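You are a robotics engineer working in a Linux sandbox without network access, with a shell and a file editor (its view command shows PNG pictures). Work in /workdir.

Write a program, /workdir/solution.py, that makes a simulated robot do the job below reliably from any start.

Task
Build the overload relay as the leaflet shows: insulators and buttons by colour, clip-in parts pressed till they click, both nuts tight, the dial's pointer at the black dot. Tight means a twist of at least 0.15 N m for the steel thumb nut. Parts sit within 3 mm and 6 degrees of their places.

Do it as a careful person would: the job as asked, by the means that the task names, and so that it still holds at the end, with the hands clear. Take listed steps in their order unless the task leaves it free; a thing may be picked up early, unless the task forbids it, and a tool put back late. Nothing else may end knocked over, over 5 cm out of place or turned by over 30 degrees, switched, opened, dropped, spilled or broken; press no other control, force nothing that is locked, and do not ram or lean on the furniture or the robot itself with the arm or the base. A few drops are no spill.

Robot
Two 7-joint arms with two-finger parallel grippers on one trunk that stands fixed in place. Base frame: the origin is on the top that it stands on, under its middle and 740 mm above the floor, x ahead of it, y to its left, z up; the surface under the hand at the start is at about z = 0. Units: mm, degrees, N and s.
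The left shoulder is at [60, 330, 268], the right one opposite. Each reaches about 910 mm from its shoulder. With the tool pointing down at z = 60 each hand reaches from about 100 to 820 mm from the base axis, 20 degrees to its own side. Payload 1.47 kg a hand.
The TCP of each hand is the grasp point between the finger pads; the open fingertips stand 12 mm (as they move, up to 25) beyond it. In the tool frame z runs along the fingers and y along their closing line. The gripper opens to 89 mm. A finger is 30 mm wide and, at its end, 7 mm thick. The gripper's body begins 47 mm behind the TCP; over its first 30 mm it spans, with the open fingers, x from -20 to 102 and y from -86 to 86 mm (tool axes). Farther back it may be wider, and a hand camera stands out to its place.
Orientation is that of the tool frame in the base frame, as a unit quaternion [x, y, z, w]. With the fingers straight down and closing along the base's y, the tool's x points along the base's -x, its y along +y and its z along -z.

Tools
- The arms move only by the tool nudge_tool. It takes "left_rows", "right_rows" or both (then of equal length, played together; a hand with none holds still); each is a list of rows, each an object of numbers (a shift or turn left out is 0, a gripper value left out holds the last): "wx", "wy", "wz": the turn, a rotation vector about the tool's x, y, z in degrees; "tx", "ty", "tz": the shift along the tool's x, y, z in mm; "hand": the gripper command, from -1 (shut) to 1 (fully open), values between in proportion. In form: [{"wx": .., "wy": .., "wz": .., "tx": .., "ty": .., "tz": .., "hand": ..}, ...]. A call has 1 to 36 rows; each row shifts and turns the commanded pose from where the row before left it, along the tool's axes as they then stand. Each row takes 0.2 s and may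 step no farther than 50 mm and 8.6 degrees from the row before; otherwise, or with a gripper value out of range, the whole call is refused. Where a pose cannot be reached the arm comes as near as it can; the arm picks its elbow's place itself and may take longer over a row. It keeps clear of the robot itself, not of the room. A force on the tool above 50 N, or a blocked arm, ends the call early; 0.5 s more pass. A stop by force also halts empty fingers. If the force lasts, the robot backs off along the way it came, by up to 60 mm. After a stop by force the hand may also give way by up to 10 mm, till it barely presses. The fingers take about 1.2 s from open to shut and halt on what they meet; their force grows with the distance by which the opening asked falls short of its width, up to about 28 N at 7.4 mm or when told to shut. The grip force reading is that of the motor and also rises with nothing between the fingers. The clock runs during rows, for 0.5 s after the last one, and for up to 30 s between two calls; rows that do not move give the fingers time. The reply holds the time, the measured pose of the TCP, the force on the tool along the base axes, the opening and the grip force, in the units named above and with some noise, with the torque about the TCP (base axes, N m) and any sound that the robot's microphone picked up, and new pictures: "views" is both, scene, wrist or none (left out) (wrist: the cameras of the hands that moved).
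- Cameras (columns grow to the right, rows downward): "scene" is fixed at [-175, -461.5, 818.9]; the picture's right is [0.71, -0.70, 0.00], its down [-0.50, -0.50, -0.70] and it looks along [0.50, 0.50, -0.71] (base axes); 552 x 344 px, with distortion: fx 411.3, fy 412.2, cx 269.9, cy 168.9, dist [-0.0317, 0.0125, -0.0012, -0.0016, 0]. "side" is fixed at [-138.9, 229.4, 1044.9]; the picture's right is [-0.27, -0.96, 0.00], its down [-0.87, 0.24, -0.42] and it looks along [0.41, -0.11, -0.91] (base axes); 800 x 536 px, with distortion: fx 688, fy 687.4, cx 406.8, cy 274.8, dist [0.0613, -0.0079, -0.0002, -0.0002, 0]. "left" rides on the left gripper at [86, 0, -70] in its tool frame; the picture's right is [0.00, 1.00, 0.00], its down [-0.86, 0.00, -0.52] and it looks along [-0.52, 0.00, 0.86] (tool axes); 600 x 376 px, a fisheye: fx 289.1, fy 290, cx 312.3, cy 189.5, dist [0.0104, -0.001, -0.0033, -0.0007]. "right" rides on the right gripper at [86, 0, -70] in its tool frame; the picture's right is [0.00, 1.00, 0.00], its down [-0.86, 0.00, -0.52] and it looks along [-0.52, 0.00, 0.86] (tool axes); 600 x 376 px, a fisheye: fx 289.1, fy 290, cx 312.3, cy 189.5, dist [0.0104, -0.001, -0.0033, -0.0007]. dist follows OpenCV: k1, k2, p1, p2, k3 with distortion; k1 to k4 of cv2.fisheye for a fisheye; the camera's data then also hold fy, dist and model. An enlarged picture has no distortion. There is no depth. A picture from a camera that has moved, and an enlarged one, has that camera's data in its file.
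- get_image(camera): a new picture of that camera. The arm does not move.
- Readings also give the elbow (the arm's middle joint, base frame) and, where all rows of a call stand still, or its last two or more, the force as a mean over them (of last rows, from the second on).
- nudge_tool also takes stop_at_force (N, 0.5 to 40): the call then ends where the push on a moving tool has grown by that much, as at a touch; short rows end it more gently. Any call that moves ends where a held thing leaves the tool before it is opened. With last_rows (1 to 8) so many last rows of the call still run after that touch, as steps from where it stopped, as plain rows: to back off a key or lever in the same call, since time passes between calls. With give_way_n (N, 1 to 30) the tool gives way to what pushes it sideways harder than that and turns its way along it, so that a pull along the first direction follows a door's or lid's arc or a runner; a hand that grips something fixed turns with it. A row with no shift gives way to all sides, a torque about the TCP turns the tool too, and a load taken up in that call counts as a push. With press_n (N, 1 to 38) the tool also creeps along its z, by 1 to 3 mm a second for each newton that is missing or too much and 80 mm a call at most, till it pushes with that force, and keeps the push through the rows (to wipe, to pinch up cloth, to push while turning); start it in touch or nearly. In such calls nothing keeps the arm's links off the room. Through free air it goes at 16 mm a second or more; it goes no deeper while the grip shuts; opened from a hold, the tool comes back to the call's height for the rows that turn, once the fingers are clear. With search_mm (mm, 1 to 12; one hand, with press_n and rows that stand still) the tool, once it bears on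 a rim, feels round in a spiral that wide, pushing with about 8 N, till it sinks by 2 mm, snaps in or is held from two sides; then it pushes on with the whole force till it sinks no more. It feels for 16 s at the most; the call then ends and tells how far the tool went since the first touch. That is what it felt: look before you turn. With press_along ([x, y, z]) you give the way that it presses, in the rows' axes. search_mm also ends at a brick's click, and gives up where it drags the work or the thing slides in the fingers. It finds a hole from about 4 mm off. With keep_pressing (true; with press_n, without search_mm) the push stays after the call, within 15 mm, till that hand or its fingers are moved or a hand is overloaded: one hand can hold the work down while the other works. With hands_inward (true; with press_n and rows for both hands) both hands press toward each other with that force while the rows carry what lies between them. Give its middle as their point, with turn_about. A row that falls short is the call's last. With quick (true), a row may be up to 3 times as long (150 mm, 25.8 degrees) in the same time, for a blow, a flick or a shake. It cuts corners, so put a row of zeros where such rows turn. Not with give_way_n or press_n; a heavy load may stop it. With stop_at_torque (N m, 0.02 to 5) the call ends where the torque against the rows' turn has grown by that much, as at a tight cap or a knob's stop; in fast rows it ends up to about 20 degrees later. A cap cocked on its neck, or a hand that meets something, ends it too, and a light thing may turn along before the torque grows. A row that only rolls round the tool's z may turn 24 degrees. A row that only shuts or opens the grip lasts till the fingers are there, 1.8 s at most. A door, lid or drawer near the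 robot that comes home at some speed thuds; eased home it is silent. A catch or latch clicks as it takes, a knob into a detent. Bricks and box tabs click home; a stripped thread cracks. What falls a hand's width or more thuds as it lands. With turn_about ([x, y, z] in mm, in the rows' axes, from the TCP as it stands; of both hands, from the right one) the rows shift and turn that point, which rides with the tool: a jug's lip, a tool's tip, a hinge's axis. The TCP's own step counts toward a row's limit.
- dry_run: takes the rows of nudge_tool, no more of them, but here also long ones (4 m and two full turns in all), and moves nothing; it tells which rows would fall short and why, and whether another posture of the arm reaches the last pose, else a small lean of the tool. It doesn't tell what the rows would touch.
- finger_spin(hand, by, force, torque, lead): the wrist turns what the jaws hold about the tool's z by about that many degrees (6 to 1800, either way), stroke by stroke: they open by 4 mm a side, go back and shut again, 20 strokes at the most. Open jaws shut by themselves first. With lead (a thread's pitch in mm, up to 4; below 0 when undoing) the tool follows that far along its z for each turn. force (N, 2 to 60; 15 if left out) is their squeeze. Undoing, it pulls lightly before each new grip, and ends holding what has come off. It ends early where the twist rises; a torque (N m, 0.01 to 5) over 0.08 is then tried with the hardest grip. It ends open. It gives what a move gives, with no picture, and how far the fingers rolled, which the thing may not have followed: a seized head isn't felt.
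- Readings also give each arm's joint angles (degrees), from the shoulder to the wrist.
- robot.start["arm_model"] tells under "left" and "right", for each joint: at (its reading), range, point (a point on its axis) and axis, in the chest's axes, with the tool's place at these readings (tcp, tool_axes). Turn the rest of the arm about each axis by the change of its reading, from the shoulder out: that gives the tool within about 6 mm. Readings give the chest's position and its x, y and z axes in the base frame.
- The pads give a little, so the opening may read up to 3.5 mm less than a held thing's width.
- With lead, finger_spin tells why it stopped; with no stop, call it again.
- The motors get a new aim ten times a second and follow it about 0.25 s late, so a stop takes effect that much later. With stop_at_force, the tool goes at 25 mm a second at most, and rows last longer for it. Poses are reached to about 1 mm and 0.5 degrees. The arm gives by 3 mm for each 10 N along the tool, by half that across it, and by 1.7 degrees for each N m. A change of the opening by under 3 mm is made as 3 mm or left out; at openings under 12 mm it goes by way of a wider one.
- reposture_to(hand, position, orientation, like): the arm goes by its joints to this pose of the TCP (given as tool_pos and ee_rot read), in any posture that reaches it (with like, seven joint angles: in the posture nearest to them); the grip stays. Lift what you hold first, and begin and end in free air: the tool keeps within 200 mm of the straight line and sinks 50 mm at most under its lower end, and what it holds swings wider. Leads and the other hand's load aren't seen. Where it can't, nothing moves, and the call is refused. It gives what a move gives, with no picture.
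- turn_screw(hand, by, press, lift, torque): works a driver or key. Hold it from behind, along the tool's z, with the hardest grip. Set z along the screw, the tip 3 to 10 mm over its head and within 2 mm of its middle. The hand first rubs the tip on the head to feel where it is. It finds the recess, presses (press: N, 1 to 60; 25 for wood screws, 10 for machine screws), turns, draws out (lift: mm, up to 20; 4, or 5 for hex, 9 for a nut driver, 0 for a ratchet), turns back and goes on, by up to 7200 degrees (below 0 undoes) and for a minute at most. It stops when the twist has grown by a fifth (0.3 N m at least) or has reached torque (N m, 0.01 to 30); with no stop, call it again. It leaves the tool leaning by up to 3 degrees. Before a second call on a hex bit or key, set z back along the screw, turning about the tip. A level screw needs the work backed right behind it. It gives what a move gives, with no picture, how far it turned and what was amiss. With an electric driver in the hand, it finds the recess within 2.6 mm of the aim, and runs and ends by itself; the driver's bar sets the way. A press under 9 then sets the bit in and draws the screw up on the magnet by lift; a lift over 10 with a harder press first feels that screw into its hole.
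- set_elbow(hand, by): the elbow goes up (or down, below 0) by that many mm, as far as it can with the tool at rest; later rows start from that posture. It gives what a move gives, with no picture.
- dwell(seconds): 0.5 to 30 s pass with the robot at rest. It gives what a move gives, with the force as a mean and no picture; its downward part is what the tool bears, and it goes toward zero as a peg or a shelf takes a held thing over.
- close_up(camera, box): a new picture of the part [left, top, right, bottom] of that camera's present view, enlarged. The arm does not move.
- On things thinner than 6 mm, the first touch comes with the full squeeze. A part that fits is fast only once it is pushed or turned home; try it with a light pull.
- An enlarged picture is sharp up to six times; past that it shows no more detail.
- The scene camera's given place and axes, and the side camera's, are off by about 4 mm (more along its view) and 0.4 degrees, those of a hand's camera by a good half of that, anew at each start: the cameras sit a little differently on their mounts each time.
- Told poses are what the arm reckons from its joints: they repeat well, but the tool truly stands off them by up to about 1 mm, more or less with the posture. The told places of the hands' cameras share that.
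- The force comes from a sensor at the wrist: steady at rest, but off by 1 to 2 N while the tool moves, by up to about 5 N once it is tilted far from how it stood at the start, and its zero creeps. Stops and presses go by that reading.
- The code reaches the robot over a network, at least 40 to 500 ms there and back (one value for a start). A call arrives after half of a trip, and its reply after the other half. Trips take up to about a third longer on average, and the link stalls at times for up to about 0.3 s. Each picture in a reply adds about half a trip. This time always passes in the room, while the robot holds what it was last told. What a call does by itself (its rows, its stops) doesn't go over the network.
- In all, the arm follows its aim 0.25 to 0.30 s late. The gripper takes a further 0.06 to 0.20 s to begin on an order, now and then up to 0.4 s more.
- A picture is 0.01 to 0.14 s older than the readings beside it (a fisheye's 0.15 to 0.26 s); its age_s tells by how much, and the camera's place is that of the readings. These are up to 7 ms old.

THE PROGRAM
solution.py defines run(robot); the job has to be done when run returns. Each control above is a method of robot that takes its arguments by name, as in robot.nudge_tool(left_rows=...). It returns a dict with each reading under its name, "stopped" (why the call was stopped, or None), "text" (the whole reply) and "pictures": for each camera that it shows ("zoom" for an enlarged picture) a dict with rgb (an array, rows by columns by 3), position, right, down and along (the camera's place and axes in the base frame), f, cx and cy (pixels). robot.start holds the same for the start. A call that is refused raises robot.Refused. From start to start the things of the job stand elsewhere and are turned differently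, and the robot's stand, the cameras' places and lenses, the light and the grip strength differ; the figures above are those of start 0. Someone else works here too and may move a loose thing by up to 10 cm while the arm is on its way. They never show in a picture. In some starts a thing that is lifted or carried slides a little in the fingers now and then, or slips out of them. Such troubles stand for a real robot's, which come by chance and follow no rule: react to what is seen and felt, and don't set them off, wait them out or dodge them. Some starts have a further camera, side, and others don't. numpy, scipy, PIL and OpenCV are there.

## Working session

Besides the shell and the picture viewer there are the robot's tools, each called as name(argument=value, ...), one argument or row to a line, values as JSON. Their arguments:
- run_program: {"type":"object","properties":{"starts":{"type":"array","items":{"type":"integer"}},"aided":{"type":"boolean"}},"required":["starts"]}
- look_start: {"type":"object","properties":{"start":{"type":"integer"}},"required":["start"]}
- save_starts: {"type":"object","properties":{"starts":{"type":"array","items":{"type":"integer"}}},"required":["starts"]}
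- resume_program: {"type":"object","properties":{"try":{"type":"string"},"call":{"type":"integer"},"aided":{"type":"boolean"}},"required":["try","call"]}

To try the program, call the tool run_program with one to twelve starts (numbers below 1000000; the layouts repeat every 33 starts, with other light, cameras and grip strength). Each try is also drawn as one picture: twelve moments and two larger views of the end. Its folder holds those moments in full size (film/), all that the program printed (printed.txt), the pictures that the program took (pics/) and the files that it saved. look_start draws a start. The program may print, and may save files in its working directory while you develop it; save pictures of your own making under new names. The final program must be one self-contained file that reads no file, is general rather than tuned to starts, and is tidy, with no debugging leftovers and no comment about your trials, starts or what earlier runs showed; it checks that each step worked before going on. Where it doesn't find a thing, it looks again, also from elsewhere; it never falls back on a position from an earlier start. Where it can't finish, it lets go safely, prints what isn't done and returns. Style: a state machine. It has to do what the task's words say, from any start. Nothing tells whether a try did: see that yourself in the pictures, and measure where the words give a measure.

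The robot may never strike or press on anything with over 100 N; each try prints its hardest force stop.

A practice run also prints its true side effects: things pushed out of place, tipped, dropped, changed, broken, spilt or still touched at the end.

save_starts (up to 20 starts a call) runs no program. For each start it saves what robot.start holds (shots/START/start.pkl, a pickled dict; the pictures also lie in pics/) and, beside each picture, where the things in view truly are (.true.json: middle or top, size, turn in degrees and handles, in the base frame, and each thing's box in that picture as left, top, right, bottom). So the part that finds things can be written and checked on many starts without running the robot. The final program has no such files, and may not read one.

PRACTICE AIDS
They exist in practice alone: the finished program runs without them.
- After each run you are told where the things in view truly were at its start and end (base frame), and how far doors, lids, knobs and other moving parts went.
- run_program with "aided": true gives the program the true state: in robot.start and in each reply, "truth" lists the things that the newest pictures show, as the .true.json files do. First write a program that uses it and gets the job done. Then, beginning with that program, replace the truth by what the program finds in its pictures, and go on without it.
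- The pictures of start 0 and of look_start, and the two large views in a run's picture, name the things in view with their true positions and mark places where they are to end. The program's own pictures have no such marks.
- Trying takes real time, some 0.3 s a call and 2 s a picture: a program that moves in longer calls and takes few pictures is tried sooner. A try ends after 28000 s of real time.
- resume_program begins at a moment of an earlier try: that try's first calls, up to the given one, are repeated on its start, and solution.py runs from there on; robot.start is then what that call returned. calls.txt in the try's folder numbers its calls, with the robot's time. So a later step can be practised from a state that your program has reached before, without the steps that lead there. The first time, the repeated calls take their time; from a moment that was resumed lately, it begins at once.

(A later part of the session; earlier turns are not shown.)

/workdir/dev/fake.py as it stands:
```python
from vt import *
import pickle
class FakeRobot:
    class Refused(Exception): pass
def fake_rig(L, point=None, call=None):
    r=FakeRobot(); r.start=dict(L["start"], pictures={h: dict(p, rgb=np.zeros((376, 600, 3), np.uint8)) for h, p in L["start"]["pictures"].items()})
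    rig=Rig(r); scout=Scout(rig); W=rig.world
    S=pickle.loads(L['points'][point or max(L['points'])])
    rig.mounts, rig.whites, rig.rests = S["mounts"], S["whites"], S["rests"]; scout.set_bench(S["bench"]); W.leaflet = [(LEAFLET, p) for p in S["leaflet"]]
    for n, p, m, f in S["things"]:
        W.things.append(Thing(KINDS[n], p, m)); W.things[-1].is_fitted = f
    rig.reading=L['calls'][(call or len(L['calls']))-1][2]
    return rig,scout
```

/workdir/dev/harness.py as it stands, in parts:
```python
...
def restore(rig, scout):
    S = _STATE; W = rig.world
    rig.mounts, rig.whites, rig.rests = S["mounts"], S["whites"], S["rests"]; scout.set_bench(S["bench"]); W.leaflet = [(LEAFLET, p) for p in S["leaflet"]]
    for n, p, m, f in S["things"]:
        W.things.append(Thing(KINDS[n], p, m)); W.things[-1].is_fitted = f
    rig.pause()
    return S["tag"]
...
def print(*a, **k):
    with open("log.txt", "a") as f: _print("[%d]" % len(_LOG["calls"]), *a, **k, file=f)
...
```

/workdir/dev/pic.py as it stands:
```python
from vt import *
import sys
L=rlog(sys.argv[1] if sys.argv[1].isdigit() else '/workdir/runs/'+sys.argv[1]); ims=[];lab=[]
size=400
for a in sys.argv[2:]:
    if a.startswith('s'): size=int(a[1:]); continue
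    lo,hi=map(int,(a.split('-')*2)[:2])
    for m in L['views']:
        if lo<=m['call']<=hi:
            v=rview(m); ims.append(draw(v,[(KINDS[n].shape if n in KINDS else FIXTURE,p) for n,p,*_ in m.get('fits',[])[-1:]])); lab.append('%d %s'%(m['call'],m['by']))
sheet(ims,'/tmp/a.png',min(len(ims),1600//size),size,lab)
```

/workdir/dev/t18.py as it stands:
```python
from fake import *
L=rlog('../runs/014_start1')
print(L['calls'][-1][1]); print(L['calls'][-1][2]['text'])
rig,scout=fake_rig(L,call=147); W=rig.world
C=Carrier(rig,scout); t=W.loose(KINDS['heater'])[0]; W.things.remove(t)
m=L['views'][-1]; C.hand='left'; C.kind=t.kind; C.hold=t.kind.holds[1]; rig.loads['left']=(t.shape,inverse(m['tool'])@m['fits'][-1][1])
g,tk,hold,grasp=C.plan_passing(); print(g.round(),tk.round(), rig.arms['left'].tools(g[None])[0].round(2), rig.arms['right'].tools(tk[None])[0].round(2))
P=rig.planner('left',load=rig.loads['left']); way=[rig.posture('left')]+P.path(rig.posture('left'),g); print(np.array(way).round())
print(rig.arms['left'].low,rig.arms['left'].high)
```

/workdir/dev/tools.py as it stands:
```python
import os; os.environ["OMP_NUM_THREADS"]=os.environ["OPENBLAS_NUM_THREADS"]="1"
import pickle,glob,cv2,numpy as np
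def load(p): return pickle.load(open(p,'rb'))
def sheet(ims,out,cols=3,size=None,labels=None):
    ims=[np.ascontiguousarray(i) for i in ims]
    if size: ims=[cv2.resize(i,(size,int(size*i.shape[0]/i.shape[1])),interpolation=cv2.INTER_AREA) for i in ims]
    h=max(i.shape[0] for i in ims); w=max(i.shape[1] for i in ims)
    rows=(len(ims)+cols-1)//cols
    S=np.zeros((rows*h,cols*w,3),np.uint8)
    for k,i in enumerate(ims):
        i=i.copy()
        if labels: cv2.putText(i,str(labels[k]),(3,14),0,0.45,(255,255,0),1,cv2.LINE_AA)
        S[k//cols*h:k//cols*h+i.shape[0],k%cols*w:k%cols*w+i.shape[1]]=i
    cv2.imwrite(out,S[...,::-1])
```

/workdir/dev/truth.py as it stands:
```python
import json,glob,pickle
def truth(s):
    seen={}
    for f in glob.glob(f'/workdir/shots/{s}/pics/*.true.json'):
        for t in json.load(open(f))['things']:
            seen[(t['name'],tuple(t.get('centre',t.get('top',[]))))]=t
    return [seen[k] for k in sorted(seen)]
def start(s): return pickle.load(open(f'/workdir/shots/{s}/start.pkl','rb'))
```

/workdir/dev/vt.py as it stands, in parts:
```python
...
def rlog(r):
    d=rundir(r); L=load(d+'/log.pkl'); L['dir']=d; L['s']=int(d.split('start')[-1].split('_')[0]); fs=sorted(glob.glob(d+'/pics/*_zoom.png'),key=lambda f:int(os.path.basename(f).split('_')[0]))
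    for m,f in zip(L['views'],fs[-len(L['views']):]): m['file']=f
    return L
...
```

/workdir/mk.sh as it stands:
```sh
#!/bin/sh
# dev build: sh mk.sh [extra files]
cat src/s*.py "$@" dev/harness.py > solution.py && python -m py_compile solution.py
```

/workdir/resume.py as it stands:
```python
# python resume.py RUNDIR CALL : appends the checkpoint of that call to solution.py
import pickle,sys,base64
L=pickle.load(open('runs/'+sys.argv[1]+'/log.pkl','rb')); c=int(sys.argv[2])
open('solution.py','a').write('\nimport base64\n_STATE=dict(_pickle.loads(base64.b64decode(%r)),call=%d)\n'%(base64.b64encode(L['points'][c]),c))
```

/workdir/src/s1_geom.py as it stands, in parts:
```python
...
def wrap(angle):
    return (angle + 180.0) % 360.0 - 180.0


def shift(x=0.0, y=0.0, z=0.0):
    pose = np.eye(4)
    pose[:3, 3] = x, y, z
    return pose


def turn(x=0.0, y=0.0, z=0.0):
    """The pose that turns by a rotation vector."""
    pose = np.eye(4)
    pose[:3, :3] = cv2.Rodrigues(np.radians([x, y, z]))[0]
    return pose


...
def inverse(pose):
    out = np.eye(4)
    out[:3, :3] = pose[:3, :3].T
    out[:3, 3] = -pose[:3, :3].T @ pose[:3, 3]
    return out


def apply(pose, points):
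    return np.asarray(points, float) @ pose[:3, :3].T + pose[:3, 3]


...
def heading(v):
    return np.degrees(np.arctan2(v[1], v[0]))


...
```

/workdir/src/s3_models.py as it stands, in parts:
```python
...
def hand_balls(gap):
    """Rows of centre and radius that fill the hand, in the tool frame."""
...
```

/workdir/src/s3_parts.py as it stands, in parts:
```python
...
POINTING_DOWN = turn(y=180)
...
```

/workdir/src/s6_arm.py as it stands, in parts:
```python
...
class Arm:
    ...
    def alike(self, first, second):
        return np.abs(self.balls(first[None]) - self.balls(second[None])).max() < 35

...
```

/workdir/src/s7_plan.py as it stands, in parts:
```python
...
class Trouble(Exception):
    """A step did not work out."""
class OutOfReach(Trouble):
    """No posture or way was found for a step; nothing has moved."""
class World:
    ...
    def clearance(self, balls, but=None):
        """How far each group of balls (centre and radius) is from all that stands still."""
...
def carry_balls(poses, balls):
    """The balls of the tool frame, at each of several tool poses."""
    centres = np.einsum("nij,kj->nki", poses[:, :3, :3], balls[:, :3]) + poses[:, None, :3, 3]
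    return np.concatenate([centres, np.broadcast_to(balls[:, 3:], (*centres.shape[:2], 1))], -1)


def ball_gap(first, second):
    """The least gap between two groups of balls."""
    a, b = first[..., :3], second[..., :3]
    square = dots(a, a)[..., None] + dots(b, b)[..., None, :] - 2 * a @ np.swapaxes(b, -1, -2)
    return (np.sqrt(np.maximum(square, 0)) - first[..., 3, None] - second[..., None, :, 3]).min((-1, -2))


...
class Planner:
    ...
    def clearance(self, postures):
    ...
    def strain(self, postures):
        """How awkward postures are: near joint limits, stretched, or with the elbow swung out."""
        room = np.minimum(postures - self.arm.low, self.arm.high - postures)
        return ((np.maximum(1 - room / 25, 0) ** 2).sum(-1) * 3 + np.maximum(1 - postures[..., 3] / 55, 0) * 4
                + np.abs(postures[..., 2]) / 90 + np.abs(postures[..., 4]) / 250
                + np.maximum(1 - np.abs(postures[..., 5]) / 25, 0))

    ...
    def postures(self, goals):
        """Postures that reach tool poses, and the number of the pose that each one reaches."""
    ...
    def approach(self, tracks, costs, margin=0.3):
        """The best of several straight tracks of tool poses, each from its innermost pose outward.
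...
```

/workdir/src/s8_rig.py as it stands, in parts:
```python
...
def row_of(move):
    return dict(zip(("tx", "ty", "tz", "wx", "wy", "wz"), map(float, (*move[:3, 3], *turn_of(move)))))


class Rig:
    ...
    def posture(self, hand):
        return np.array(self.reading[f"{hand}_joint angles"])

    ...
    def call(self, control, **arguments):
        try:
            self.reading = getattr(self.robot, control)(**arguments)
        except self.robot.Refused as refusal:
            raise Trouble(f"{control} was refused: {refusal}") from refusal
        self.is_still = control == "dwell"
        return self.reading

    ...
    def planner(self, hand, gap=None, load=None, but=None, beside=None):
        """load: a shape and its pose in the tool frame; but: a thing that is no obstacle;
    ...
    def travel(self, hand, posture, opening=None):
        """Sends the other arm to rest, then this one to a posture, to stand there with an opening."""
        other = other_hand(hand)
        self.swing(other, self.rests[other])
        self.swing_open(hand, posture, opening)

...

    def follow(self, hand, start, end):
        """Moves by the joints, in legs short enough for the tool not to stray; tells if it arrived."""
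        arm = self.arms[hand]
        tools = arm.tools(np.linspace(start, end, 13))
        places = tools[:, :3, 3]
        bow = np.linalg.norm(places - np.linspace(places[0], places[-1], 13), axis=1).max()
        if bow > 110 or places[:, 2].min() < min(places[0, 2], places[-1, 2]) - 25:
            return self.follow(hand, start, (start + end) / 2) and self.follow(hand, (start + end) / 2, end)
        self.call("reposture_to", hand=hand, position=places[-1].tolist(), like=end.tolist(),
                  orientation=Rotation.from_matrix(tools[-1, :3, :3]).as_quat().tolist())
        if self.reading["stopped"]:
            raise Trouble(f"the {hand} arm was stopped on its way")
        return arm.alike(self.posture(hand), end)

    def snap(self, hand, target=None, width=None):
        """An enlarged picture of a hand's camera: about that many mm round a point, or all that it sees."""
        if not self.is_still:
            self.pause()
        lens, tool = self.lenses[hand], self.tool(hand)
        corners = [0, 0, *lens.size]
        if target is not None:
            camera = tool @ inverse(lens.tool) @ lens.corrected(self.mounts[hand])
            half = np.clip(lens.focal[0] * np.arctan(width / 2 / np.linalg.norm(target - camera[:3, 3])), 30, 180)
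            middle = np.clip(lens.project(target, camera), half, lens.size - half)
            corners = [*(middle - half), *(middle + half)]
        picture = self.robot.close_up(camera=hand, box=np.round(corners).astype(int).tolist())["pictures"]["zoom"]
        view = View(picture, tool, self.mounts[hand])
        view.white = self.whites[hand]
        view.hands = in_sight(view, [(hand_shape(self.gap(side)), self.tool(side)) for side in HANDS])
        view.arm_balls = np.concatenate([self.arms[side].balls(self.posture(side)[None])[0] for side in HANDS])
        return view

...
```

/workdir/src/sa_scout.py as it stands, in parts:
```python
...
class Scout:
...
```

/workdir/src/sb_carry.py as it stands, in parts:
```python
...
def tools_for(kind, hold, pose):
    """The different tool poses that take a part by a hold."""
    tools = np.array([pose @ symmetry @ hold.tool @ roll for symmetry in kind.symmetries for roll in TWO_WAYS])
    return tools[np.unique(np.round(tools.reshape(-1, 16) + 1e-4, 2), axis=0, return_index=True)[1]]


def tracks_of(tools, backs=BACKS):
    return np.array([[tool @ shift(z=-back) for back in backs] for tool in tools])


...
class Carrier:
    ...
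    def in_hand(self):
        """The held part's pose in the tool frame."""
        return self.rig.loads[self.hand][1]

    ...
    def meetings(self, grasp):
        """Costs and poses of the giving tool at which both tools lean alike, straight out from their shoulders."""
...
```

```bash
cd /workdir/dev && cat >> t18.py <<'EOF'
gr=[g for g in tools_for(C.kind,C.kind.holds[0],C.in_hand)]
print(C.in_hand.round(2))
for grasp in gr:
  print('grasp',grasp[:3,0].round(2),grasp[:3,2].round(2), ball_gap(hand_balls(30), carry_balls(grasp[None], hand_balls(19))[0]))
  for cost,tool in list(C.meetings(grasp)):
    c=apply(tool@C.in_hand,C.kind.shape.centre)
    if abs(c[1])>1 or round(c[2]) not in (130,240): continue
    for h,T in (('left',tool),('right',tool@grasp)):
        P=rig.planner(h); ps,_=P.postures(T[None]); ps=ps[np.abs(ps[:,4])<60]
        print(c.round(),h,[(p.round().tolist(),round(a),round(b,1)) for p,a,b in zip(ps,P.clearance(ps) if len(ps) else [],P.strain(ps).tolist())])
EOF
python t18.py | tail -40
```

```text
 [  71.  -39.  -13.  164. -154.   -9.  115.]]
[-175. -116. -175.   -3. -175.  -95. -175.] [175. 118. 175. 181. 175. 178. 175.]
[[-0.01 -0.01  1.   -2.67]
 [-1.   -0.   -0.01 -0.15]
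 [ 0.   -1.   -0.01 20.76]
 [ 0.    0.    0.    1.  ]]
grasp [-0.01 -0.   -1.  ] [-1.    0.01  0.01] -2.3276032386444214
[160.  -0. 130.] left []
[160.  -0. 130.] right []
[160.  -0. 240.] left []
[160.  -0. 240.] right []
[210.   0. 130.] left []
[210.   0. 130.] right []
[210.   0. 240.] left []
[210.   0. 240.] right []
[260.  -0. 130.] left []
[260.  -0. 130.] right []
[260.  -0. 240.] left [([70.0, -45.0, 5.0, 178.0, 57.0, -12.0, -92.0], 5, 3.1)]
[260.  -0. 240.] right [([62.0, -49.0, 11.0, 179.0, 38.0, -6.0, -72.0], 20, 3.5)]
[310.   0. 130.] left [([49.0, 18.0, -2.0, 175.0, -6.0, -75.0, -60.0], 32, 1.9), ([151.0, -93.0, -97.0, 171.0, 21.0, -90.0, -151.0], 50, 4.2)]
[310.   0. 130.] right [([54.0, 13.0, -1.0, 176.0, -0.0, -72.0, -58.0], 32, 2.0)]
[310.   0. 240.] left []
[310.   0. 240.] right [([79.0, -34.0, -12.0, 177.0, 34.0, -32.0, -87.0], 27, 2.5), ([73.0, -33.0, -9.0, 178.0, 28.0, -31.0, -81.0], 29, 2.6)]
grasp [0.01 0.   1.  ] [-1.    0.01  0.01] 5.027066561058017
[160.  -0. 130.] left []
[160.  -0. 130.] right []
[160.  -0. 240.] left []
[160.  -0. 240.] right [([93.0, -73.0, -30.0, 177.0, -56.0, 32.0, -169.0], 34, 4.3)]
[210.   0. 130.] left []
[210.   0. 130.] right []
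[210.   0. 240.] left []
[210.   0. 240.] right []
[260.  -0. 130.] left []
[260.  -0. 130.] right []
[260.  -0. 240.] left [([70.0, -45.0, 5.0, 178.0, 57.0, -12.0, -92.0], 5, 3.1)]
[260.  -0. 240.] right [([62.0, -49.0, 11.0, 179.0, 38.0, -6.0, 108.0], 20, 3.5)]
[310.   0. 130.] left [([49.0, 18.0, -2.0, 175.0, -6.0, -75.0, -60.0], 32, 1.9), ([151.0, -93.0, -97.0, 171.0, 21.0, -90.0, -151.0], 50, 4.2)]
[310.   0. 130.] right [([54.0, 13.0, -1.0, 176.0, -0.0, -72.0, 122.0], 32, 2.0)]
[310.   0. 240.] left []
[310.   0. 240.] right [([79.0, -34.0, -12.0, 177.0, 34.0, -32.0, 93.0], 27, 2.5), ([73.0, -33.0, -9.0, 178.0, 28.0, -31.0, 99.0], 29, 2.6)]
```

```bash
cd /workdir && python - <<'EOF'
s=open('src/s8_rig.py').read()
a=s.index('    def follow(self'); b=s.index('    def snap(self')
s=s[:a]+'''    def follow(self, hand, start, end):
        """Moves by the joints, in legs short enough for the tool not to stray; tells if it arrived."""
        arm = self.arms[hand]
        tools = arm.tools(np.linspace(start, end, 13))
        places = tools[:, :3, 3]
        bow = np.linalg.norm(places - np.linspace(places[0], places[-1], 13), axis=1).max()
        if bow < 110 and places[:, 2].min() > min(places[0, 2], places[-1, 2]) - 25:
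            try:
                self.call("reposture_to", hand=hand, position=places[-1].tolist(), like=end.tolist(),
                          orientation=Rotation.from_matrix(tools[-1, :3, :3]).as_quat().tolist())
                if self.reading["stopped"]:
                    raise Trouble(f"the {hand} arm was stopped on its way")
                return arm.alike(self.posture(hand), end)
            except OutOfReach:
                if np.abs(end - start).max() < 20:
                    raise
        return self.follow(hand, start, (start + end) / 2) and self.follow(hand, (start + end) / 2, end)

'''+s[b:]
s=s.replace('raise Trouble(f"{control} was refused','raise OutOfReach(f"{control} was refused')
open('src/s8_rig.py','w').write(s)
EOF
sh mk.sh dev/e6.py && python resume.py 014_start1 134
```

```text
(no output)
```

resume_program(
  try="014_start1",
  call=134,
  aided=true,
)

```text
start 1: the program ran to its end; ended at 744 s after 412 calls; force stops 0; side effects: none; picture: runs/015_start1/film.png
truly, at the start (base frame, mm): red insulator middle [120.0, -226.0, 5.0], turned 72.0 degrees; yellow insulator middle [194.0, -323.0, 5.0], turned -121.0 degrees; blue insulator middle [121.0, -154.0, 5.0], turned -161.0 degrees; red phase barrier middle [379.0, 242.0, 18.0], turned -88.0 degrees; red phase barrier middle [380.0, 198.0, 18.0], turned -88.0 degrees; white trip bar middle [435.0, 89.0, -3.0], turned -56.0 degrees; grey relay cover middle [485.0, -419.0, 13.0], turned -115.0 degrees; bimetal heater middle [166.0, 66.0, 2.0], turned 113.0 degrees; copper pin middle [275.0, -225.0, 28.0], turned -88.0 degrees; bimetal heater middle [410.0, -140.0, 2.0], turned -77.0 degrees; copper pin middle [277.0, -269.0, 28.0], turned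 -88.0 degrees; bimetal heater middle [121.0, -109.0, 2.0], turned -56.0 degrees; copper pin middle [278.0, -313.0, 28.0], turned -88.0 degrees; grey contact block middle [501.0, 297.0, 5.0], turned 28.0 degrees; steel thumb nut middle [191.0, -475.0, 0.0], turned -131.0 degrees; steel thumb nut middle [365.0, -354.0, 0.0], turned -53.0 degrees
truly, at the end (base frame, mm): red insulator middle [120.0, -226.0, 5.0], turned 72.0 degrees; yellow insulator middle [194.0, -323.0, 5.0], turned -121.0 degrees; blue insulator middle [121.0, -154.0, 5.0], turned -161.0 degrees; red phase barrier middle [301.0, -53.0, 25.0], turned 92.0 degrees; red phase barrier middle [303.0, -93.0, 25.0], turned 92.0 degrees; white trip bar middle [301.0, -72.0, 48.0], turned -88.0 degrees; grey relay cover middle [485.0, -419.0, 13.0], turned -115.0 degrees; bimetal heater middle [301.0, -73.0, 31.0], turned 92.0 degrees; copper pin middle [264.0, -34.0, 36.0], turned 107.0 degrees; bimetal heater middle [300.0, -33.0, 31.0], turned 92.0 degrees; copper pin middle [265.0, -74.0, 36.0], turned 107.0 degrees; bimetal heater middle [303.0, -113.0, 31.0], turned -88.0 degrees; copper pin middle [266.0, -114.0, 36.0], turned 16.0 degrees; grey contact block middle [342.0, -73.0, 38.0], turned -88.0 degrees; steel thumb nut middle [191.0, -475.0, 0.0], turned -131.0 degrees; steel thumb nut middle [365.0, -354.0, 0.0], turned -53.0 degrees
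535, in pick
    self.close_on(hand, thing.kind, hold, thing.pose)
    ~~~~~~~~~~~~~^^^^^^^^^^^^^^^^^^^^^^^^^^^^^^^^^^^^
  File "solution.py", line 1594, in close_on
    raise Trouble(f"the fingers did not close on the {kind.name}")
<run_path>.Trouble: the fingers did not close on the red insulator
```

```bash
cd /workdir && grep -v "fixture \|aim 1\|seen " runs/015_start1/log.txt | cut -c1-150 | head -150
```

```text
[135] CHECKPOINT 2
[135] pick heater left 24 38 [  53.   30.    0.   99.   -6.   48. -109.]
[146]   gap 23.9 24
[149]   in hand 0.96 [-0.23  0.38  0.58] [-0.1 -0.2 -0.2]
[150] REFUSED reposture_to it found no way there; nothing moved [  71.  -39.  -13.  164. -154.   -8.  116.]
[152] pass [  71.  -39.  -13.  164. -154.   -8.  116.] [  58.  -55.   -1.  161. -157.  -29.  -55.] [160.  28. 181.]
[159]   offered 0.94 [ 0.75 -0.83  2.97] [ 0.8 -0.1 -0.3]
[160]   short by [0.38 0.28]
[162]   offered 0.94 [-0.16  0.11 -0.25] [-1.7  0.1  0.5]
[163]   short by [1.04 0.65]
[164]   gap 6.1 6.7
[164]   forces [ 1.6 -0.5  0.1] [-1.7  0.2 -0.4]
[168]   in hand 0.88 [-0.13 -0.05  0.08] [ 1.9 -0.8  0. ]
[172] REFUSED reposture_to it found no way there; nothing moved [ 59. -23.  -2. 151. -78.  18.  -4.]
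[184]   aim 2 [0.74, 0.94] [-0.03  0.07  0.62] [0.5 0.8 0.9]
[185]     corrected [ 0.1  0.6 10.3] [0.  0.2 0.2] [-1.  0. -0.] gap 6.1  
[186]     touch [ 0.5 -0.2  2.3] [ 0.  -0.2 -0.3] [-0. -0.  2.] gap 6.1 stopped in row 4 (right hand): the force on the tool changed by as muc 
[187]     press 10 [ 0.5 -0.4  1.7] [ 0.  -0.3 -0.3] [-3. -1.  9.] gap 6.1  
[188]     press 17 [-1.  -0.   0.6] [-0.1 -0.3 -0.6] [-5. -8. 17.] gap 6.5  snap
[189]     open [-0.9  0.3  0.6] [-0.1 -0.3 -0.3] [-0.  1. -0.] gap 12.7  
[195]   seated 0.82 [-0.73 -0.04 -0.01] [-0.1  1.   1. ]
[195] CHECKPOINT 3
[195] pick heater right 24 38 [ 75.   2.  -1. 139.   7.  43.  46.]
[206]   gap 23.9 24
[209]   in hand 0.98 [-0.13 -0.35 -0.1 ] [ 0.6  0.1 -0.5]
[210] REFUSED reposture_to it found no way there; nothing moved [  72.  -39.  -14.  164. -155.   -8.  116.]
[212] pass [  72.  -39.  -14.  164. -155.   -8.  116.] [  58.  -55.   -1.  161. -158.  -29.  -55.] [161. -28. 179.]
[219]   offered 0.92 [-0.42 -1.72  1.06] [-1.  -0.1 -0.4]
[220]   short by [0.61 0.29]
[222]   offered 0.89 [-0.13 -0.47  0.3 ] [-0.1  0.1 -0.1]
[223]   short by [0.21 0.42]
[224]   gap 6.1 6.7
[224]   forces [ 0.3  0.3 -0.4] [-0.9 -0.3 -0.2]
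[228]   in hand 0.93 [-0.41  0.41  0.78] [-0.2 -0.2 -0. ]
[232] REFUSED reposture_to it found no way there; nothing moved [ 62. -16.  -2. 143. -77.  18.   0.]
[244]   aim 2 [0.86, 0.98] [ 0.7   0.2  -0.16] [-0.   0.1  0.2]
[245]     corrected [-0.4  0.5  9.4] [0.3 0.1 0.2] [-1. -0. -0.] gap 6.1  
[246]     touch [-0.  -0.3  1.4] [-0.3  0.1  0.3] [-0. -0.  1.] gap 6.1 stopped in row 4 (left hand): the force on the tool changed by as much 
[247]     press 10 [-0.6 -0.6  1.2] [-0.4  0.2  0.3] [-1.  2. 10.] gap 6.1  
[248]     press 17 [-0.7 -0.2 -0. ] [-0.3  0.2  0.2] [-3.  6. 16.] gap 6.1  snap
[249]     open [-0.3  0.1 -0. ] [-0.2  0.2  0.2] [-0. -0.  0.] gap 12.3  
[255]   seated 0.96 [0.06 0.1  0.12] [ 0.4 -0.1  0.1]
[255] CHECKPOINT 4
[255] pick heater right 24 38 [  75.  -41.   -2.  176.   -6.   41. -135.]
[266]   gap 23.9 24
[269]   in hand 1.0 [ 0.35  0.41 -0.34] [ 0.8 -0.2  0.1]
[269] REFUSED reposture_to it found no way there; nothing moved [  71.  -39.  -14.  164. -155.   -8.  116.]
[270] REFUSED reposture_to it found no way there; nothing moved [  71.  -39.  -14.  164. -155.   -8.  116.]
[272] pass [  71.  -39.  -14.  164. -155.   -8.  116.] [  58.  -55.   -1.  161. -158.  -29.  -54.] [160. -28. 180.]
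[279]   offered 0.84 [ 0.03 -2.04  0.9 ] [-2.5 -0.2 -0.4]
[280]   short by [1.14 0.31]
[282]   offered 0.85 [-0.84  0.64 -0.81] [1.8 0.3 0.9]
[283]   short by [0.55 0.4 ]
[284]   gap 6.1 6.7
[284]   forces [ 1.3  0.1 -0.3] [-1.7 -0.4 -0.3]
[288]   in hand 0.91 [ 0.21  0.46 -0.05] [ 0.1 -0.3  0.3]
[292] REFUSED reposture_to it found no way there; nothing moved [ 64. -13.  -3. 139. -76.  20. -89.]
[303]   aim 2 [1.0, 1.0] [ 0.04 -0.15 -0.47] [-0.1 -0.5  0.1]
[304]     corrected [-0.1 -0.6  9.8] [-0.2 -0.2  0.2] [-0. -0. -0.] gap 6.1  
[305]     touch [ 0.6 -0.1  1.7] [-0.1  0.   0.1] [-0. -0.  0.] gap 6.1 stopped in row 4 (left hand): the force on the tool changed by as much 
[306]     press 10 [1.5 0.5 1.4] [0.1 0.  0.2] [-2.  3. 11.] gap 6.1  
[307]     press 17 [1.7 0.6 1.2] [-0.1  0.   0.2] [-3.  6. 17.] gap 6.1  
[308]     press 24 [1.1 0.  0.3] [-0.1  0.   0.1] [-7. 10. 24.] gap 6.1  snap
[309]     open [ 1.  -0.2  0.4] [-0.1  0.   0.2] [-0. -1. -0.] gap 12.7  
[315]   seated 0.97 [-0.07  0.02  0.27] [-0.   0.3  0.2]
[315] CHECKPOINT 5
[315] pick trip bar right 20 34 [ 48.  26.   0. 106.  -0.  47. -75.]
[326]   gap 19.9 20
[329]   in hand 0.96 [-0.24 -0.87  1.19] [ 0.3 -0.1 -0. ]
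[339]   aim 2 [0.8, 0.94] [ 0.61  0.33 -0.34] [-0.2 -0.1 -0. ]
[340]     corrected [ 0.1  0.2 11.4] [-0.1 -0.   0.2] [-0.  0. -0.] gap 19.9  
[341]     touch [ 0.8 -0.3  0.2] [-0.2 -0.1  0.4] [-1. -1.  3.] gap 19.9  
[342]     press 10 [ 0.5 -0.7  0.5] [ 0.1 -0.1  0.2] [-1. -1.  8.] gap 19.9  
[343]     press 17 [ 0.7 -1.   0.4] [ 0.  -0.2  0.2] [-5. -4. 19.] gap 19.9  
[344]     press 24 [ 0.8 -1.   0.4] [ 0.2 -0.1  0.2] [-6. -6. 24.] gap 19.9  
[345]     open [ 0.5 -1.   0.3] [ 0.2 -0.1  0.2] [ 0.  0. -0.] gap 30.0  
[351]   seated 1.0 [ 0.82 -0.65  0.24] [-0.4 -0.1  0. ]
[351] CHECKPOINT 6
[351] pick contact block left 72 86 [  4.   7.  -0. 134.   0.  39. 122.]
[363]   gap 72.0 72
[366]   in hand 0.96 [ 0.7  -0.23  0.31] [-0. -0.  0.]
[367] REFUSED reposture_to it found no way there; nothing moved [  72.  -35.  -10.  161. -154.   -7.  -60.]
[367] REFUSED reposture_to it found no way there; nothing moved [  55.  -24.   -7.  154. -116.    5.  -15.]
[370] pass [  72.  -35.  -10.  161. -154.   -7.  -60.] [  59.  -53.   -0.  161. -157.  -27.   35.] [157.  10. 184.]
[377]   offered 0.92 [-0.05 -0.87  1.85] [-0.   0.   0.3]
[378]   short by [0.73 0.24]
[380]   offered 0.88 [-0.06  0.38  0.39] [ 0.1 -0.2  0. ]
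[381]   short by [0.62 0.35]
[382]   gap 23.9 24
[382]   forces [ 0.1 -1.3 -1.5] [-0.4  1.   0.2]
[386]   in hand 0.85 [-0.12 -0.09  0.38] [ 0.   0.3 -0.2]
[391] REFUSED reposture_to it found no way there; nothing moved [ 56. -24.  -4. 152. -75.  19. -12.]
[403]   aim 2 [0.91, 0.91] [-0.1  0.3 -0. ] [-0.3  0.1 -0. ]
[404]     corrected [-0.1  0.4 12.4] [ 0.3 -0.  -0.2] [-0.  0. -1.] gap 23.9  
[405]     touch [-0.3  0.7  1.7] [-0.2  0.  -0.2] [-0.  0.  0.] gap 23.9 stopped in row 5 (right hand): the force on the tool changed by as muc 
[406]     press 10 [-0.4  0.6  0.2] [ 0.1  0.2 -0.2] [-3. -2.  9.] gap 23.9  snap
[407]     open [-0.3  0.5  0.2] [ 0.1  0.2 -0.2] [-0.  0. -0.] gap 34.0  
[413]   seated 0.92 [-0.1   0.02  0.52] [ 0. -0. -0.]
[413] CHECKPOINT 7
[413] pick copper pin left 8 22 [ 69.  30.  -0.  94.   0.  56. 146.]
[424]   gap 7.6 8
[427]   in hand 0.72 [-0.13  0.3   0.14] [-0.1  0.6  0. ]
[438]   aim 2 [0.46, 0.49] [0.26 1.19 1.2 ] [-0.4  2.5  0. ]
[439]     corrected [ 1.3 -0.6 14.4] [ 0.  -0.2 -0.1] [-0. -1. -1.] gap 7.6  
[440]     touch [-0.4  0.4  0.1] [ 0.  -0.2 -0.1] [-0. -0.  0.] gap 7.6  
[441]     press 10 [-0.2 -0.1 -1.4] [ 0.  -0.2 -0.1] [-3.  4. 10.] gap 7.6  snap
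[442]     open [ 0.  -0.1 -1.4] [ 0.1  0.1 -0.1] [-0. -1. -1.] gap 17.7  
[448]   seated 0.79 [-0.08 -0.2   0.19] [-0.3  0.3 -0.1]
[448] CHECKPOINT 8
[448] pick copper pin left 8 22 [ 70.  38.  -0.  81.   0.  61. 147.]
[461]   gap 7.6 8
[464]   in hand 0.72 [-0.43  0.23  0.21] [ 0.2  0.5 -0. ]
[475]   aim 2 [0.31, 0.77] [0.26 0.48 1.31] [ 0.2  1.6 -0. ]
[476]     corrected [ 0.4  0.4 14.7] [ 0.  -0.3  0.3] [-0. -1. -1.] gap 7.6  
[477]     touch [ 0.1  0.3 -0.1] [ 0.3 -0.2 -0.3] [-1. -1.  0.] gap 7.6 stopped in row 6 (left hand): the force on the tool changed by as much 
[478]     press 10 [-0.1  0.4 -0.5] [ 0.4 -0.4 -0.3] [-5.  4.  9.] gap 7.6  
[479]     press 17 [-0.2  0.4 -0.6] [ 0.3 -0.3 -0.4] [-6.  6. 17.] gap 7.6  
[480]     press 24 [-0.9  0.9 -4.4] [ 0.2  0.2 -0.4] [-8.  7. 23.] gap 7.6  snap
[481]     open [-0.8  1.1 -3.4] [ 0.1  0.3 -0.4] [-2. -1.  2.] gap 17.7  
[487]   seated 0.81 [-0.17 -0.23  0.23] [-0.3  0.3  0. ]
[487] CHECKPOINT 9
[487] pick copper pin left 8 22 [71. 49. -0. 63.  0. 68. 43.]
[500]   gap 8.0 8
[503]   in hand 0.7 [-0.    0.46  0.76] [-0.1 -0.  -0. ]
[511]   aim 2 [0.62, 0.85] [-0.93  0.67  1.24] [-0.4  1.5  0. ]
[512]     corrected [-0.2 -0.  15.9] [-0.   0.3  0. ] [-0. -1. -1.] gap 8.0  
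[513]     touch [ 0.1 -0.7 -0.3] [-0.2 -0.3  0. ] [-0. -1.  1.] gap 8.0  
[514]     press 10 [ 0.1 -0.8 -0.6] [ 0.  -0.1 -0.1] [-2.  2. 10.] gap 8.0  
[515]     press 17 [ 0.  -1.5 -1.5] [-0.2 -0.3 -0.1] [-4.  5. 16.] gap 8.0  snap
[516]     open [-0.  -0.9 -1.6] [-0.1 -0.4 -0. ] [-0. -1. -0.] gap 17.7  
[522]   seated 0.87 [-0.07  0.08  0.13] [0.1 0.1 0.1]
[522] CHECKPOINT 10
[522] pick red insulator right 12.8 26.8 [  79.  -42.   -8.  148.  174.  -74. -121.]
[536]   gap 0.0 12.8
[536] Traceback (most recent call last):
  File "solution.py", line 1786, in run
    _run(rec)
    ~~~~^^^^^
  File "solution.py", line 1696, in run
    C.pick(thing)
    ~~~~~~^^^^^^^
  File "solution.py", line 1535, in pick
    self.close_on(hand, thing.kind, hold, thing.pose)
    ~~~~~~~~~~~~~^^^^^^^^^^^^^^^^^^^^^^^^^^^^^^^^^^^^
  File "solution.py", line 1594, in close_on
    raise Trouble(f"the fingers did not close on the {kind.name}")
<run_path>.Trouble: the fingers did not close on the red insulator

[536] real 410 s, cpu 13 s, calls 536, pictures 102
```

```bash
cd /workdir && tail -22 runs/015_start1/log.txt | head -6; cd dev && python pic.py 015_start1 528-536 159 162 183 184 437 438 && python - <<'EOF'
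from vt import *
L=rlog('../runs/015_start1')
for c in L['calls'][-3:]: print(c[0], str(c[1])[:200], c[2]['text'][-700:])
EOF
```

```text
[520]   fixture right 0.85 [-0.5  -0.01 -0.61] [-0.2   0.17 -0.09]
[522]   seated 0.87 [-0.07  0.08  0.13] [0.1 0.1 0.1]
[522] CHECKPOINT 10
[522] pick red insulator right 12.8 26.8 [  79.  -42.   -8.  148.  174.  -74. -121.]
[529]   seen [1.   0.78 1.   1.   1.  ] [1.94 0.55]
[533]   seen [1.   0.83 1.   1.   1.  ] [1.15 0.37]
nudge_tool {'right_rows': [{'tx': 0.005622741166092737, 'ty': -0.046513202059855985, 'tz': 2.9673334110261465, 'wx': 0.00843558173843417, 'wy': 0.008837163670147608, 'wz': -0.014589205344902757}, {'tx': 0.005176 left_joint angles: [-66.1, -52.0, 0.5, 136.0, 0.5, 96.1, -0.7]
left_elbow: [-19.9, 148.0, 490.1]
right_tool_pos: [119.5, -227.0, 204.3]
right_ee_rot: [0.991, 0.137, 0.001, 0.004]
right_force: [-0.4, 0.2, -0.3]
right_torque: [-0.04, -0.06, -0.01]
right_finger_gap: 26.4
right_finger_force: 0.1
right_joint angles: [152.5, -70.3, -34.4, 161.0, 148.0, -86.7, -53.9]
right_elbow: [305.1, -424.0, 407.8]
right hand out of reach, approached as far as the arm can: row 1 (row 1: the arm would meet the robot's body; short by 3.0 mm and 0.0 degrees)
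right joints allow a turn about the tool's z of: [0.0, 0.0]
chest position: [-0.1, 0.0, 268.0]
chest axes: [[1.0, 0.0, 0.0], [0.0, 1.0, 0.0], [0.0, 0.0, 1.0]]
nudge_tool {'right_rows': [{'tx': -0.010499874572197143, 'ty': -0.03080730487920391, 'tz': 2.9675247813583923, 'wx': 0.008435581738434112, 'wy': 0.008837163670147558, 'wz': -0.014589205344902363}, {'tx': -0.0109 left_joint angles: [-66.1, -52.0, 0.5, 136.0, 0.5, 96.1, -0.7]
left_elbow: [-19.9, 148.0, 490.1]
right_tool_pos: [119.5, -227.0, 204.3]
right_ee_rot: [0.991, 0.137, 0.001, 0.004]
right_force: [-0.1, 0.3, -0.3]
right_torque: [-0.07, -0.01, -0.01]
right_finger_gap: 26.4
right_finger_force: 0.0
right_joint angles: [152.5, -70.3, -34.4, 161.0, 148.0, -86.7, -53.9]
right_elbow: [305.1, -424.0, 407.8]
right hand out of reach, approached as far as the arm can: row 1 (row 1: the arm would meet the robot's body; short by 3.0 mm and 0.0 degrees)
right joints allow a turn about the tool's z of: [0.0, 0.0]
chest position: [-0.1, 0.0, 268.0]
chest axes: [[1.0, 0.0, 0.0], [0.0, 1.0, 0.0], [0.0, 0.0, 1.0]]
nudge_tool {'right_rows': [{'hand': -1.0}]}  force: [-0.28, -0.66, -0.6]
left_torque: [0.08, -0.06, 0.01]
left_finger_gap: 17.7
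left_finger_force: 0.0
left_joint angles: [-66.1, -52.0, 0.4, 136.0, 0.5, 96.1, -0.7]
left_elbow: [-19.9, 148.0, 490.1]
right_tool_pos: [119.5, -227.0, 204.3]
right_ee_rot: [0.991, 0.137, 0.001, 0.004]
right_force: [-0.1, 0.3, -0.2]
right_mean force: [-0.2, 0.16, -0.26]
right_torque: [-0.06, -0.01, 0.0]
right_finger_gap: 0.0
right_finger_force: 22.5
right_joint angles: [152.5, -70.3, -34.4, 161.0, 148.0, -86.7, -53.9]
right_elbow: [305.1, -424.0, 407.8]
right joints allow a turn about the tool's z of: [0.0, 0.0]
chest position: [-0.1, 0.0, 268.0]
chest axes: [[1.0, 0.0, 0.0], [0.0, 1.0, 0.0], [0.0, 0.0, 1.0]]
```

View /tmp/a.png

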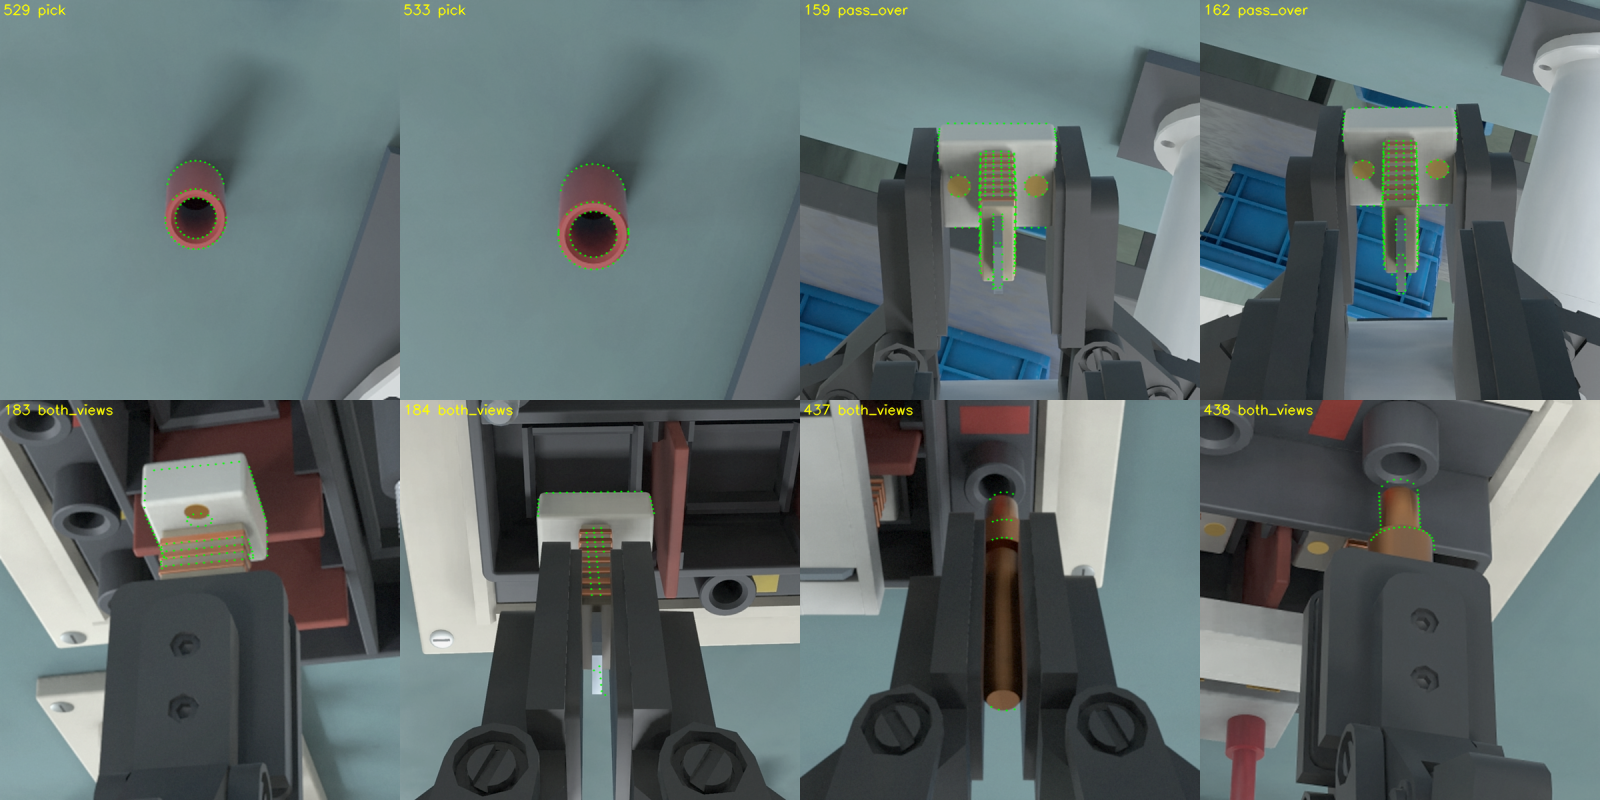

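```bash
cd /workdir
cd dev && python - <<'EOF'
from t7 import *
rows=[]
for s in range(33):
    for t in truth(s):
        c=np.array(t['centre'][:2]); 
        rows.append((round(min(np.hypot(*(c-(60,330))),np.hypot(*(c-(60,-330))))),round(np.hypot(*c)),s,t['name'][-9:],c.tolist()))
print(sorted(rows)[:14]); print(sorted(rows,key=lambda r:r[1])[:14])
EOF
cat > e7.py <<'EOF'


def run(robot):
    rig = Rig(robot); scout = Scout(rig); W = rig.world
    restore(rig, scout)
    h = "left"
    def probe(tag, via, goal):
        poses = [rig.tool(h)] + via + [goal]
        r = robot.dry_run(left_rows=[row_of(inverse(a) @ b) for a, b in zip(poses, poses[1:])])
        print(tag, {k: v for k, v in r.items() if k not in ("pictures", "text")} if tag == "first" else "", r["text"][:330].replace("\n", " | "))
    P = rig.planner(h)
    T = shift(260, -150, 150) @ POINTING_DOWN
    found = P.approach(tracks_of([T @ turn(z=a) for a in range(0, 360, 30)]), np.zeros(12))
    rig.travel(h, found[2] * (1, 1, 1, 1, 1, 1, 0), 27)
    print(rig.posture(h), rig.tool(h).round(2))
    R = rig.tool(h).copy(); R[:3, 3] = 0
    probe("first", [], shift(z=-20) @ rig.tool(h))
    for name, c, d in (("otherbase", (60, -330), (120, 160)), ("mast", (0, 0), (200, 0)), ("mast side", (0, 0), (0, 200)), ("ownbase", (60, 330), (160, -120))):
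        for roll in (-135, -90, 0, 90, 170):
            A = turn(z=roll) @ R
            a = shift(c[0] + d[0], c[1] + d[1], 20) @ A
            probe("%s cam-to-obstacle %.0f" % (name, wrap(heading(A[:, 0]) - heading(-np.array(d)))), [shift(*rig.tool(h)[:3, 3]) @ A, shift(230, a[1, 3], 150) @ A, shift(z=130) @ a, a], shift(*c, 20) @ A)
EOF
cd .. && sh mk.sh dev/e7.py && python resume.py 014_start1 134
```

```text
[(75, 260, 6, 'thumb nut', [52.0, -255.0]), (87, 254, 20, 'al heater', [71.0, 244.0]), (90, 355, 15, 'thumb nut', [150.0, -322.0]), (93, 420, 8, 'thumb nut', [34.0, -419.0]), (99, 237, 21, 'thumb nut', [32.0, -235.0]), (99, 394, 15, 'thumb nut', [153.0, -363.0]), (100, 237, 4, 'insulator', [59.0, -230.0]), (100, 301, 26, 'thumb nut', [138.0, -267.0]), (107, 381, 31, 'thumb nut', [166.0, -343.0]), (109, 244, 26, ' trip bar', [91.0, 226.0]), (110, 344, 29, 'thumb nut', [166.0, -301.0]), (111, 242, 6, 'insulator', [92.0, -224.0]), (111, 407, 24, 'thumb nut', [162.0, -373.0]), (112, 354, 32, 'insulator', [170.0, -311.0])]
[(313, 86, 31, 'insulator', [84.0, -18.0]), (276, 87, 23, 'al heater', [68.0, 54.0]), (290, 93, 23, ' trip bar', [-64.0, -68.0]), (320, 99, 4, 'al heater', [98.0, 12.0]), (322, 115, 27, 'insulator', [114.0, 13.0]), (226, 117, 11, 'al heater', [54.0, 104.0]), (334, 123, 15, 'insulator', [123.0, -2.0]), (299, 124, 4, 'insulator', [118.0, -37.0]), (230, 124, 14, 'thumb nut', [74.0, -100.0]), (262, 126, 20, 'al heater', [103.0, 72.0]), (302, 128, 31, 'insulator', [123.0, -35.0]), (287, 133, 20, 'al heater', [123.0, -50.0]), (236, 139, 25, 'insulator', [99.0, -97.0]), (194, 142, 4, 'insulator', [18.0, -141.0])]
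```

resume_program(
  try="014_start1",
  call=134,
)

```text
start 1: the program ran to its end; ended at 189 s after 26 calls; force stops 0; side effects: none; picture: runs/016_start1/film.png
truly, at the start (base frame, mm): red insulator middle [120.0, -226.0, 5.0], turned 72.0 degrees; yellow insulator middle [194.0, -323.0, 5.0], turned -121.0 degrees; blue insulator middle [121.0, -154.0, 5.0], turned -161.0 degrees; red phase barrier middle [379.0, 242.0, 18.0], turned -88.0 degrees; red phase barrier middle [380.0, 198.0, 18.0], turned -88.0 degrees; white trip bar middle [435.0, 89.0, -3.0], turned -56.0 degrees; grey relay cover middle [485.0, -419.0, 13.0], turned -115.0 degrees; bimetal heater middle [166.0, 66.0, 2.0], turned 113.0 degrees; copper pin middle [275.0, -225.0, 28.0], turned -88.0 degrees; bimetal heater middle [410.0, -140.0, 2.0], turned -77.0 degrees; copper pin middle [277.0, -269.0, 28.0], turned -88.0 degrees; bimetal heater middle [121.0, -109.0, 2.0], turned -56.0 degrees; copper pin middle [278.0, -313.0, 28.0], turned -88.0 degrees; grey contact block middle [501.0, 297.0, 5.0], turned 28.0 degrees; steel thumb nut middle [191.0, -475.0, 0.0], turned -131.0 degrees; steel thumb nut middle [365.0, -354.0, 0.0], turned -53.0 degrees
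truly, at the end (base frame, mm): red insulator middle [120.0, -226.0, 5.0], turned 72.0 degrees; yellow insulator middle [194.0, -323.0, 5.0], turned -121.0 degrees; blue insulator middle [121.0, -154.0, 5.0], turned -161.0 degrees; red phase barrier middle [302.0, -52.0, 25.0], turned 92.0 degrees; red phase barrier middle [303.0, -92.0, 25.0], turned 92.0 degrees; white trip bar middle [435.0, 89.0, -3.0], turned -56.0 degrees; grey relay cover middle [485.0, -419.0, 13.0], turned -115.0 degrees; bimetal heater middle [166.0, 66.0, 2.0], turned 113.0 degrees; copper pin middle [275.0, -225.0, 28.0], turned -88.0 degrees; bimetal heater middle [410.0, -140.0, 2.0], turned -77.0 degrees; copper pin middle [277.0, -269.0, 28.0], turned -88.0 degrees; bimetal heater middle [121.0, -109.0, 2.0], turned -56.0 degrees; copper pin middle [278.0, -313.0, 28.0], turned -88.0 degrees; grey contact block middle [501.0, 297.0, 5.0], turned 28.0 degrees; steel thumb nut middle [191.0, -475.0, 0.0], turned -131.0 degrees; steel thumb nut middle [365.0, -354.0, 0.0], turned -53.0 degrees
```

```bash
cd /workdir && cut -c1-400 runs/016_start1/log.txt
```

```text
[139] [ 63.2  10.    4.4 105.9  -0.8  64.    0.3] [[   0.38   -0.92   -0.    260.6 ]
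 [  -0.92   -0.38   -0.   -150.4 ]
 [   0.      0.     -1.    220.7 ]
 [   0.      0.      0.      1.  ]]
[140] first {'stopped': None, 'every row is in reach': ''} every row is in reach
[141] otherbase cam-to-obstacle -76  left hand would fall short: row 5 (row 5: the arm would meet the other arm; short by 186.0 mm and 0.0 degrees; no clear posture reaches the last pose from here)
[142] otherbase cam-to-obstacle -31  left hand would fall short: row 5 (row 5: the arm would meet the other arm; short by 185.0 mm and 0.0 degrees; no clear posture reaches the last pose from here)
[143] otherbase cam-to-obstacle 59  left hand would fall short: row 3, 5 (row 3: the arm would meet the other arm; short by 6.0 mm and 0.0 degrees; no clear posture reaches the last pose from here)
[144] otherbase cam-to-obstacle 149  left hand would fall short: row 5 (row 5: the arm would meet the other arm; short by 185.0 mm and 0.0 degrees; no clear posture reaches the last pose from here)
[145] otherbase cam-to-obstacle -131  left hand would fall short: row 5 (row 5: the arm would meet the other arm; short by 186.0 mm and 0.0 degrees; no clear posture reaches the last pose from here)
[146] mast cam-to-obstacle -23  left hand would fall short: row 5 (row 5: the arm would meet the robot's body; short by 118.0 mm and 0.0 degrees; no clear posture reaches the last pose from here)
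[147] mast cam-to-obstacle 22  left hand would fall short: row 5 (row 5: the arm would meet the robot's body; short by 118.0 mm and 0.0 degrees; no clear posture reaches the last pose from here)
[148] mast cam-to-obstacle 112  left hand would fall short: row 5 (row 5: the arm would meet the robot's body; short by 95.0 mm and 0.0 degrees; no clear posture reaches the last pose from here)
[149] mast cam-to-obstacle -158  left hand would fall short: row 5 (row 5: the arm would meet the robot's body; short by 81.0 mm and 0.0 degrees; no clear posture reaches the last pose from here)
[150] mast cam-to-obstacle -78  left hand would fall short: row 5 (row 5: the arm would meet the robot's body; short by 98.0 mm and 0.0 degrees; no clear posture reaches the last pose from here)
[151] mast side cam-to-obstacle -113  left hand would fall short: row 3, 4, 5 (row 3: the arm would meet the robot's body; short by 42.0 mm and 0.0 degrees; no clear posture reaches the last pose from here)
[152] mast side cam-to-obstacle -68  left hand would fall short: row 4, 5 (row 4: the arm would meet the robot's body; short by 126.0 mm and 0.0 degrees; no clear posture reaches the last pose from here)
[153] mast side cam-to-obstacle 22  left hand would fall short: row 4, 5 (row 4: the arm would meet the robot's body; short by 119.0 mm and 0.0 degrees; no clear posture reaches the last pose from here)
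[154] mast side cam-to-obstacle 112  left hand would fall short: row 4, 5 (row 4: the arm would meet the robot's body; short by 127.0 mm and 0.0 degrees; no clear posture reaches the last pose from here)
[155] mast side cam-to-obstacle -168  left hand would fall short: row 3, 4, 5 (row 3: the arm would meet the robot's body; short by 160.0 mm and 0.0 degrees; no clear posture reaches the last pose from here)
[156] ownbase cam-to-obstacle 14  left hand would fall short: row 5 (row 5: the arm would meet the robot's body; short by 197.0 mm and 0.0 degrees; no clear posture reaches the last pose from here)
[157] ownbase cam-to-obstacle 59  left hand would fall short: row 5 (row 5: the arm would meet the robot's body; short by 198.0 mm and 0.0 degrees; no clear posture reaches the last pose from here)
[158] ownbase cam-to-obstacle 149  left hand would fall short: row 5 (row 5: the arm would meet the robot's body; short by 198.0 mm and 0.0 degrees; no clear posture reaches the last pose from here)
[159] ownbase cam-to-obstacle -121  left hand would fall short: row 5 (row 5: the arm would meet the robot's body; short by 199.0 mm and 0.0 degrees; no clear posture reaches the last pose from here)
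[160] ownbase cam-to-obstacle -41  left hand would fall short: row 5 (row 5: the arm would meet the robot's body; short by 198.0 mm and 0.0 degrees; no clear posture reaches the last pose from here)
[160] real 14 s, cpu 0 s, calls 160, pictures 0
```

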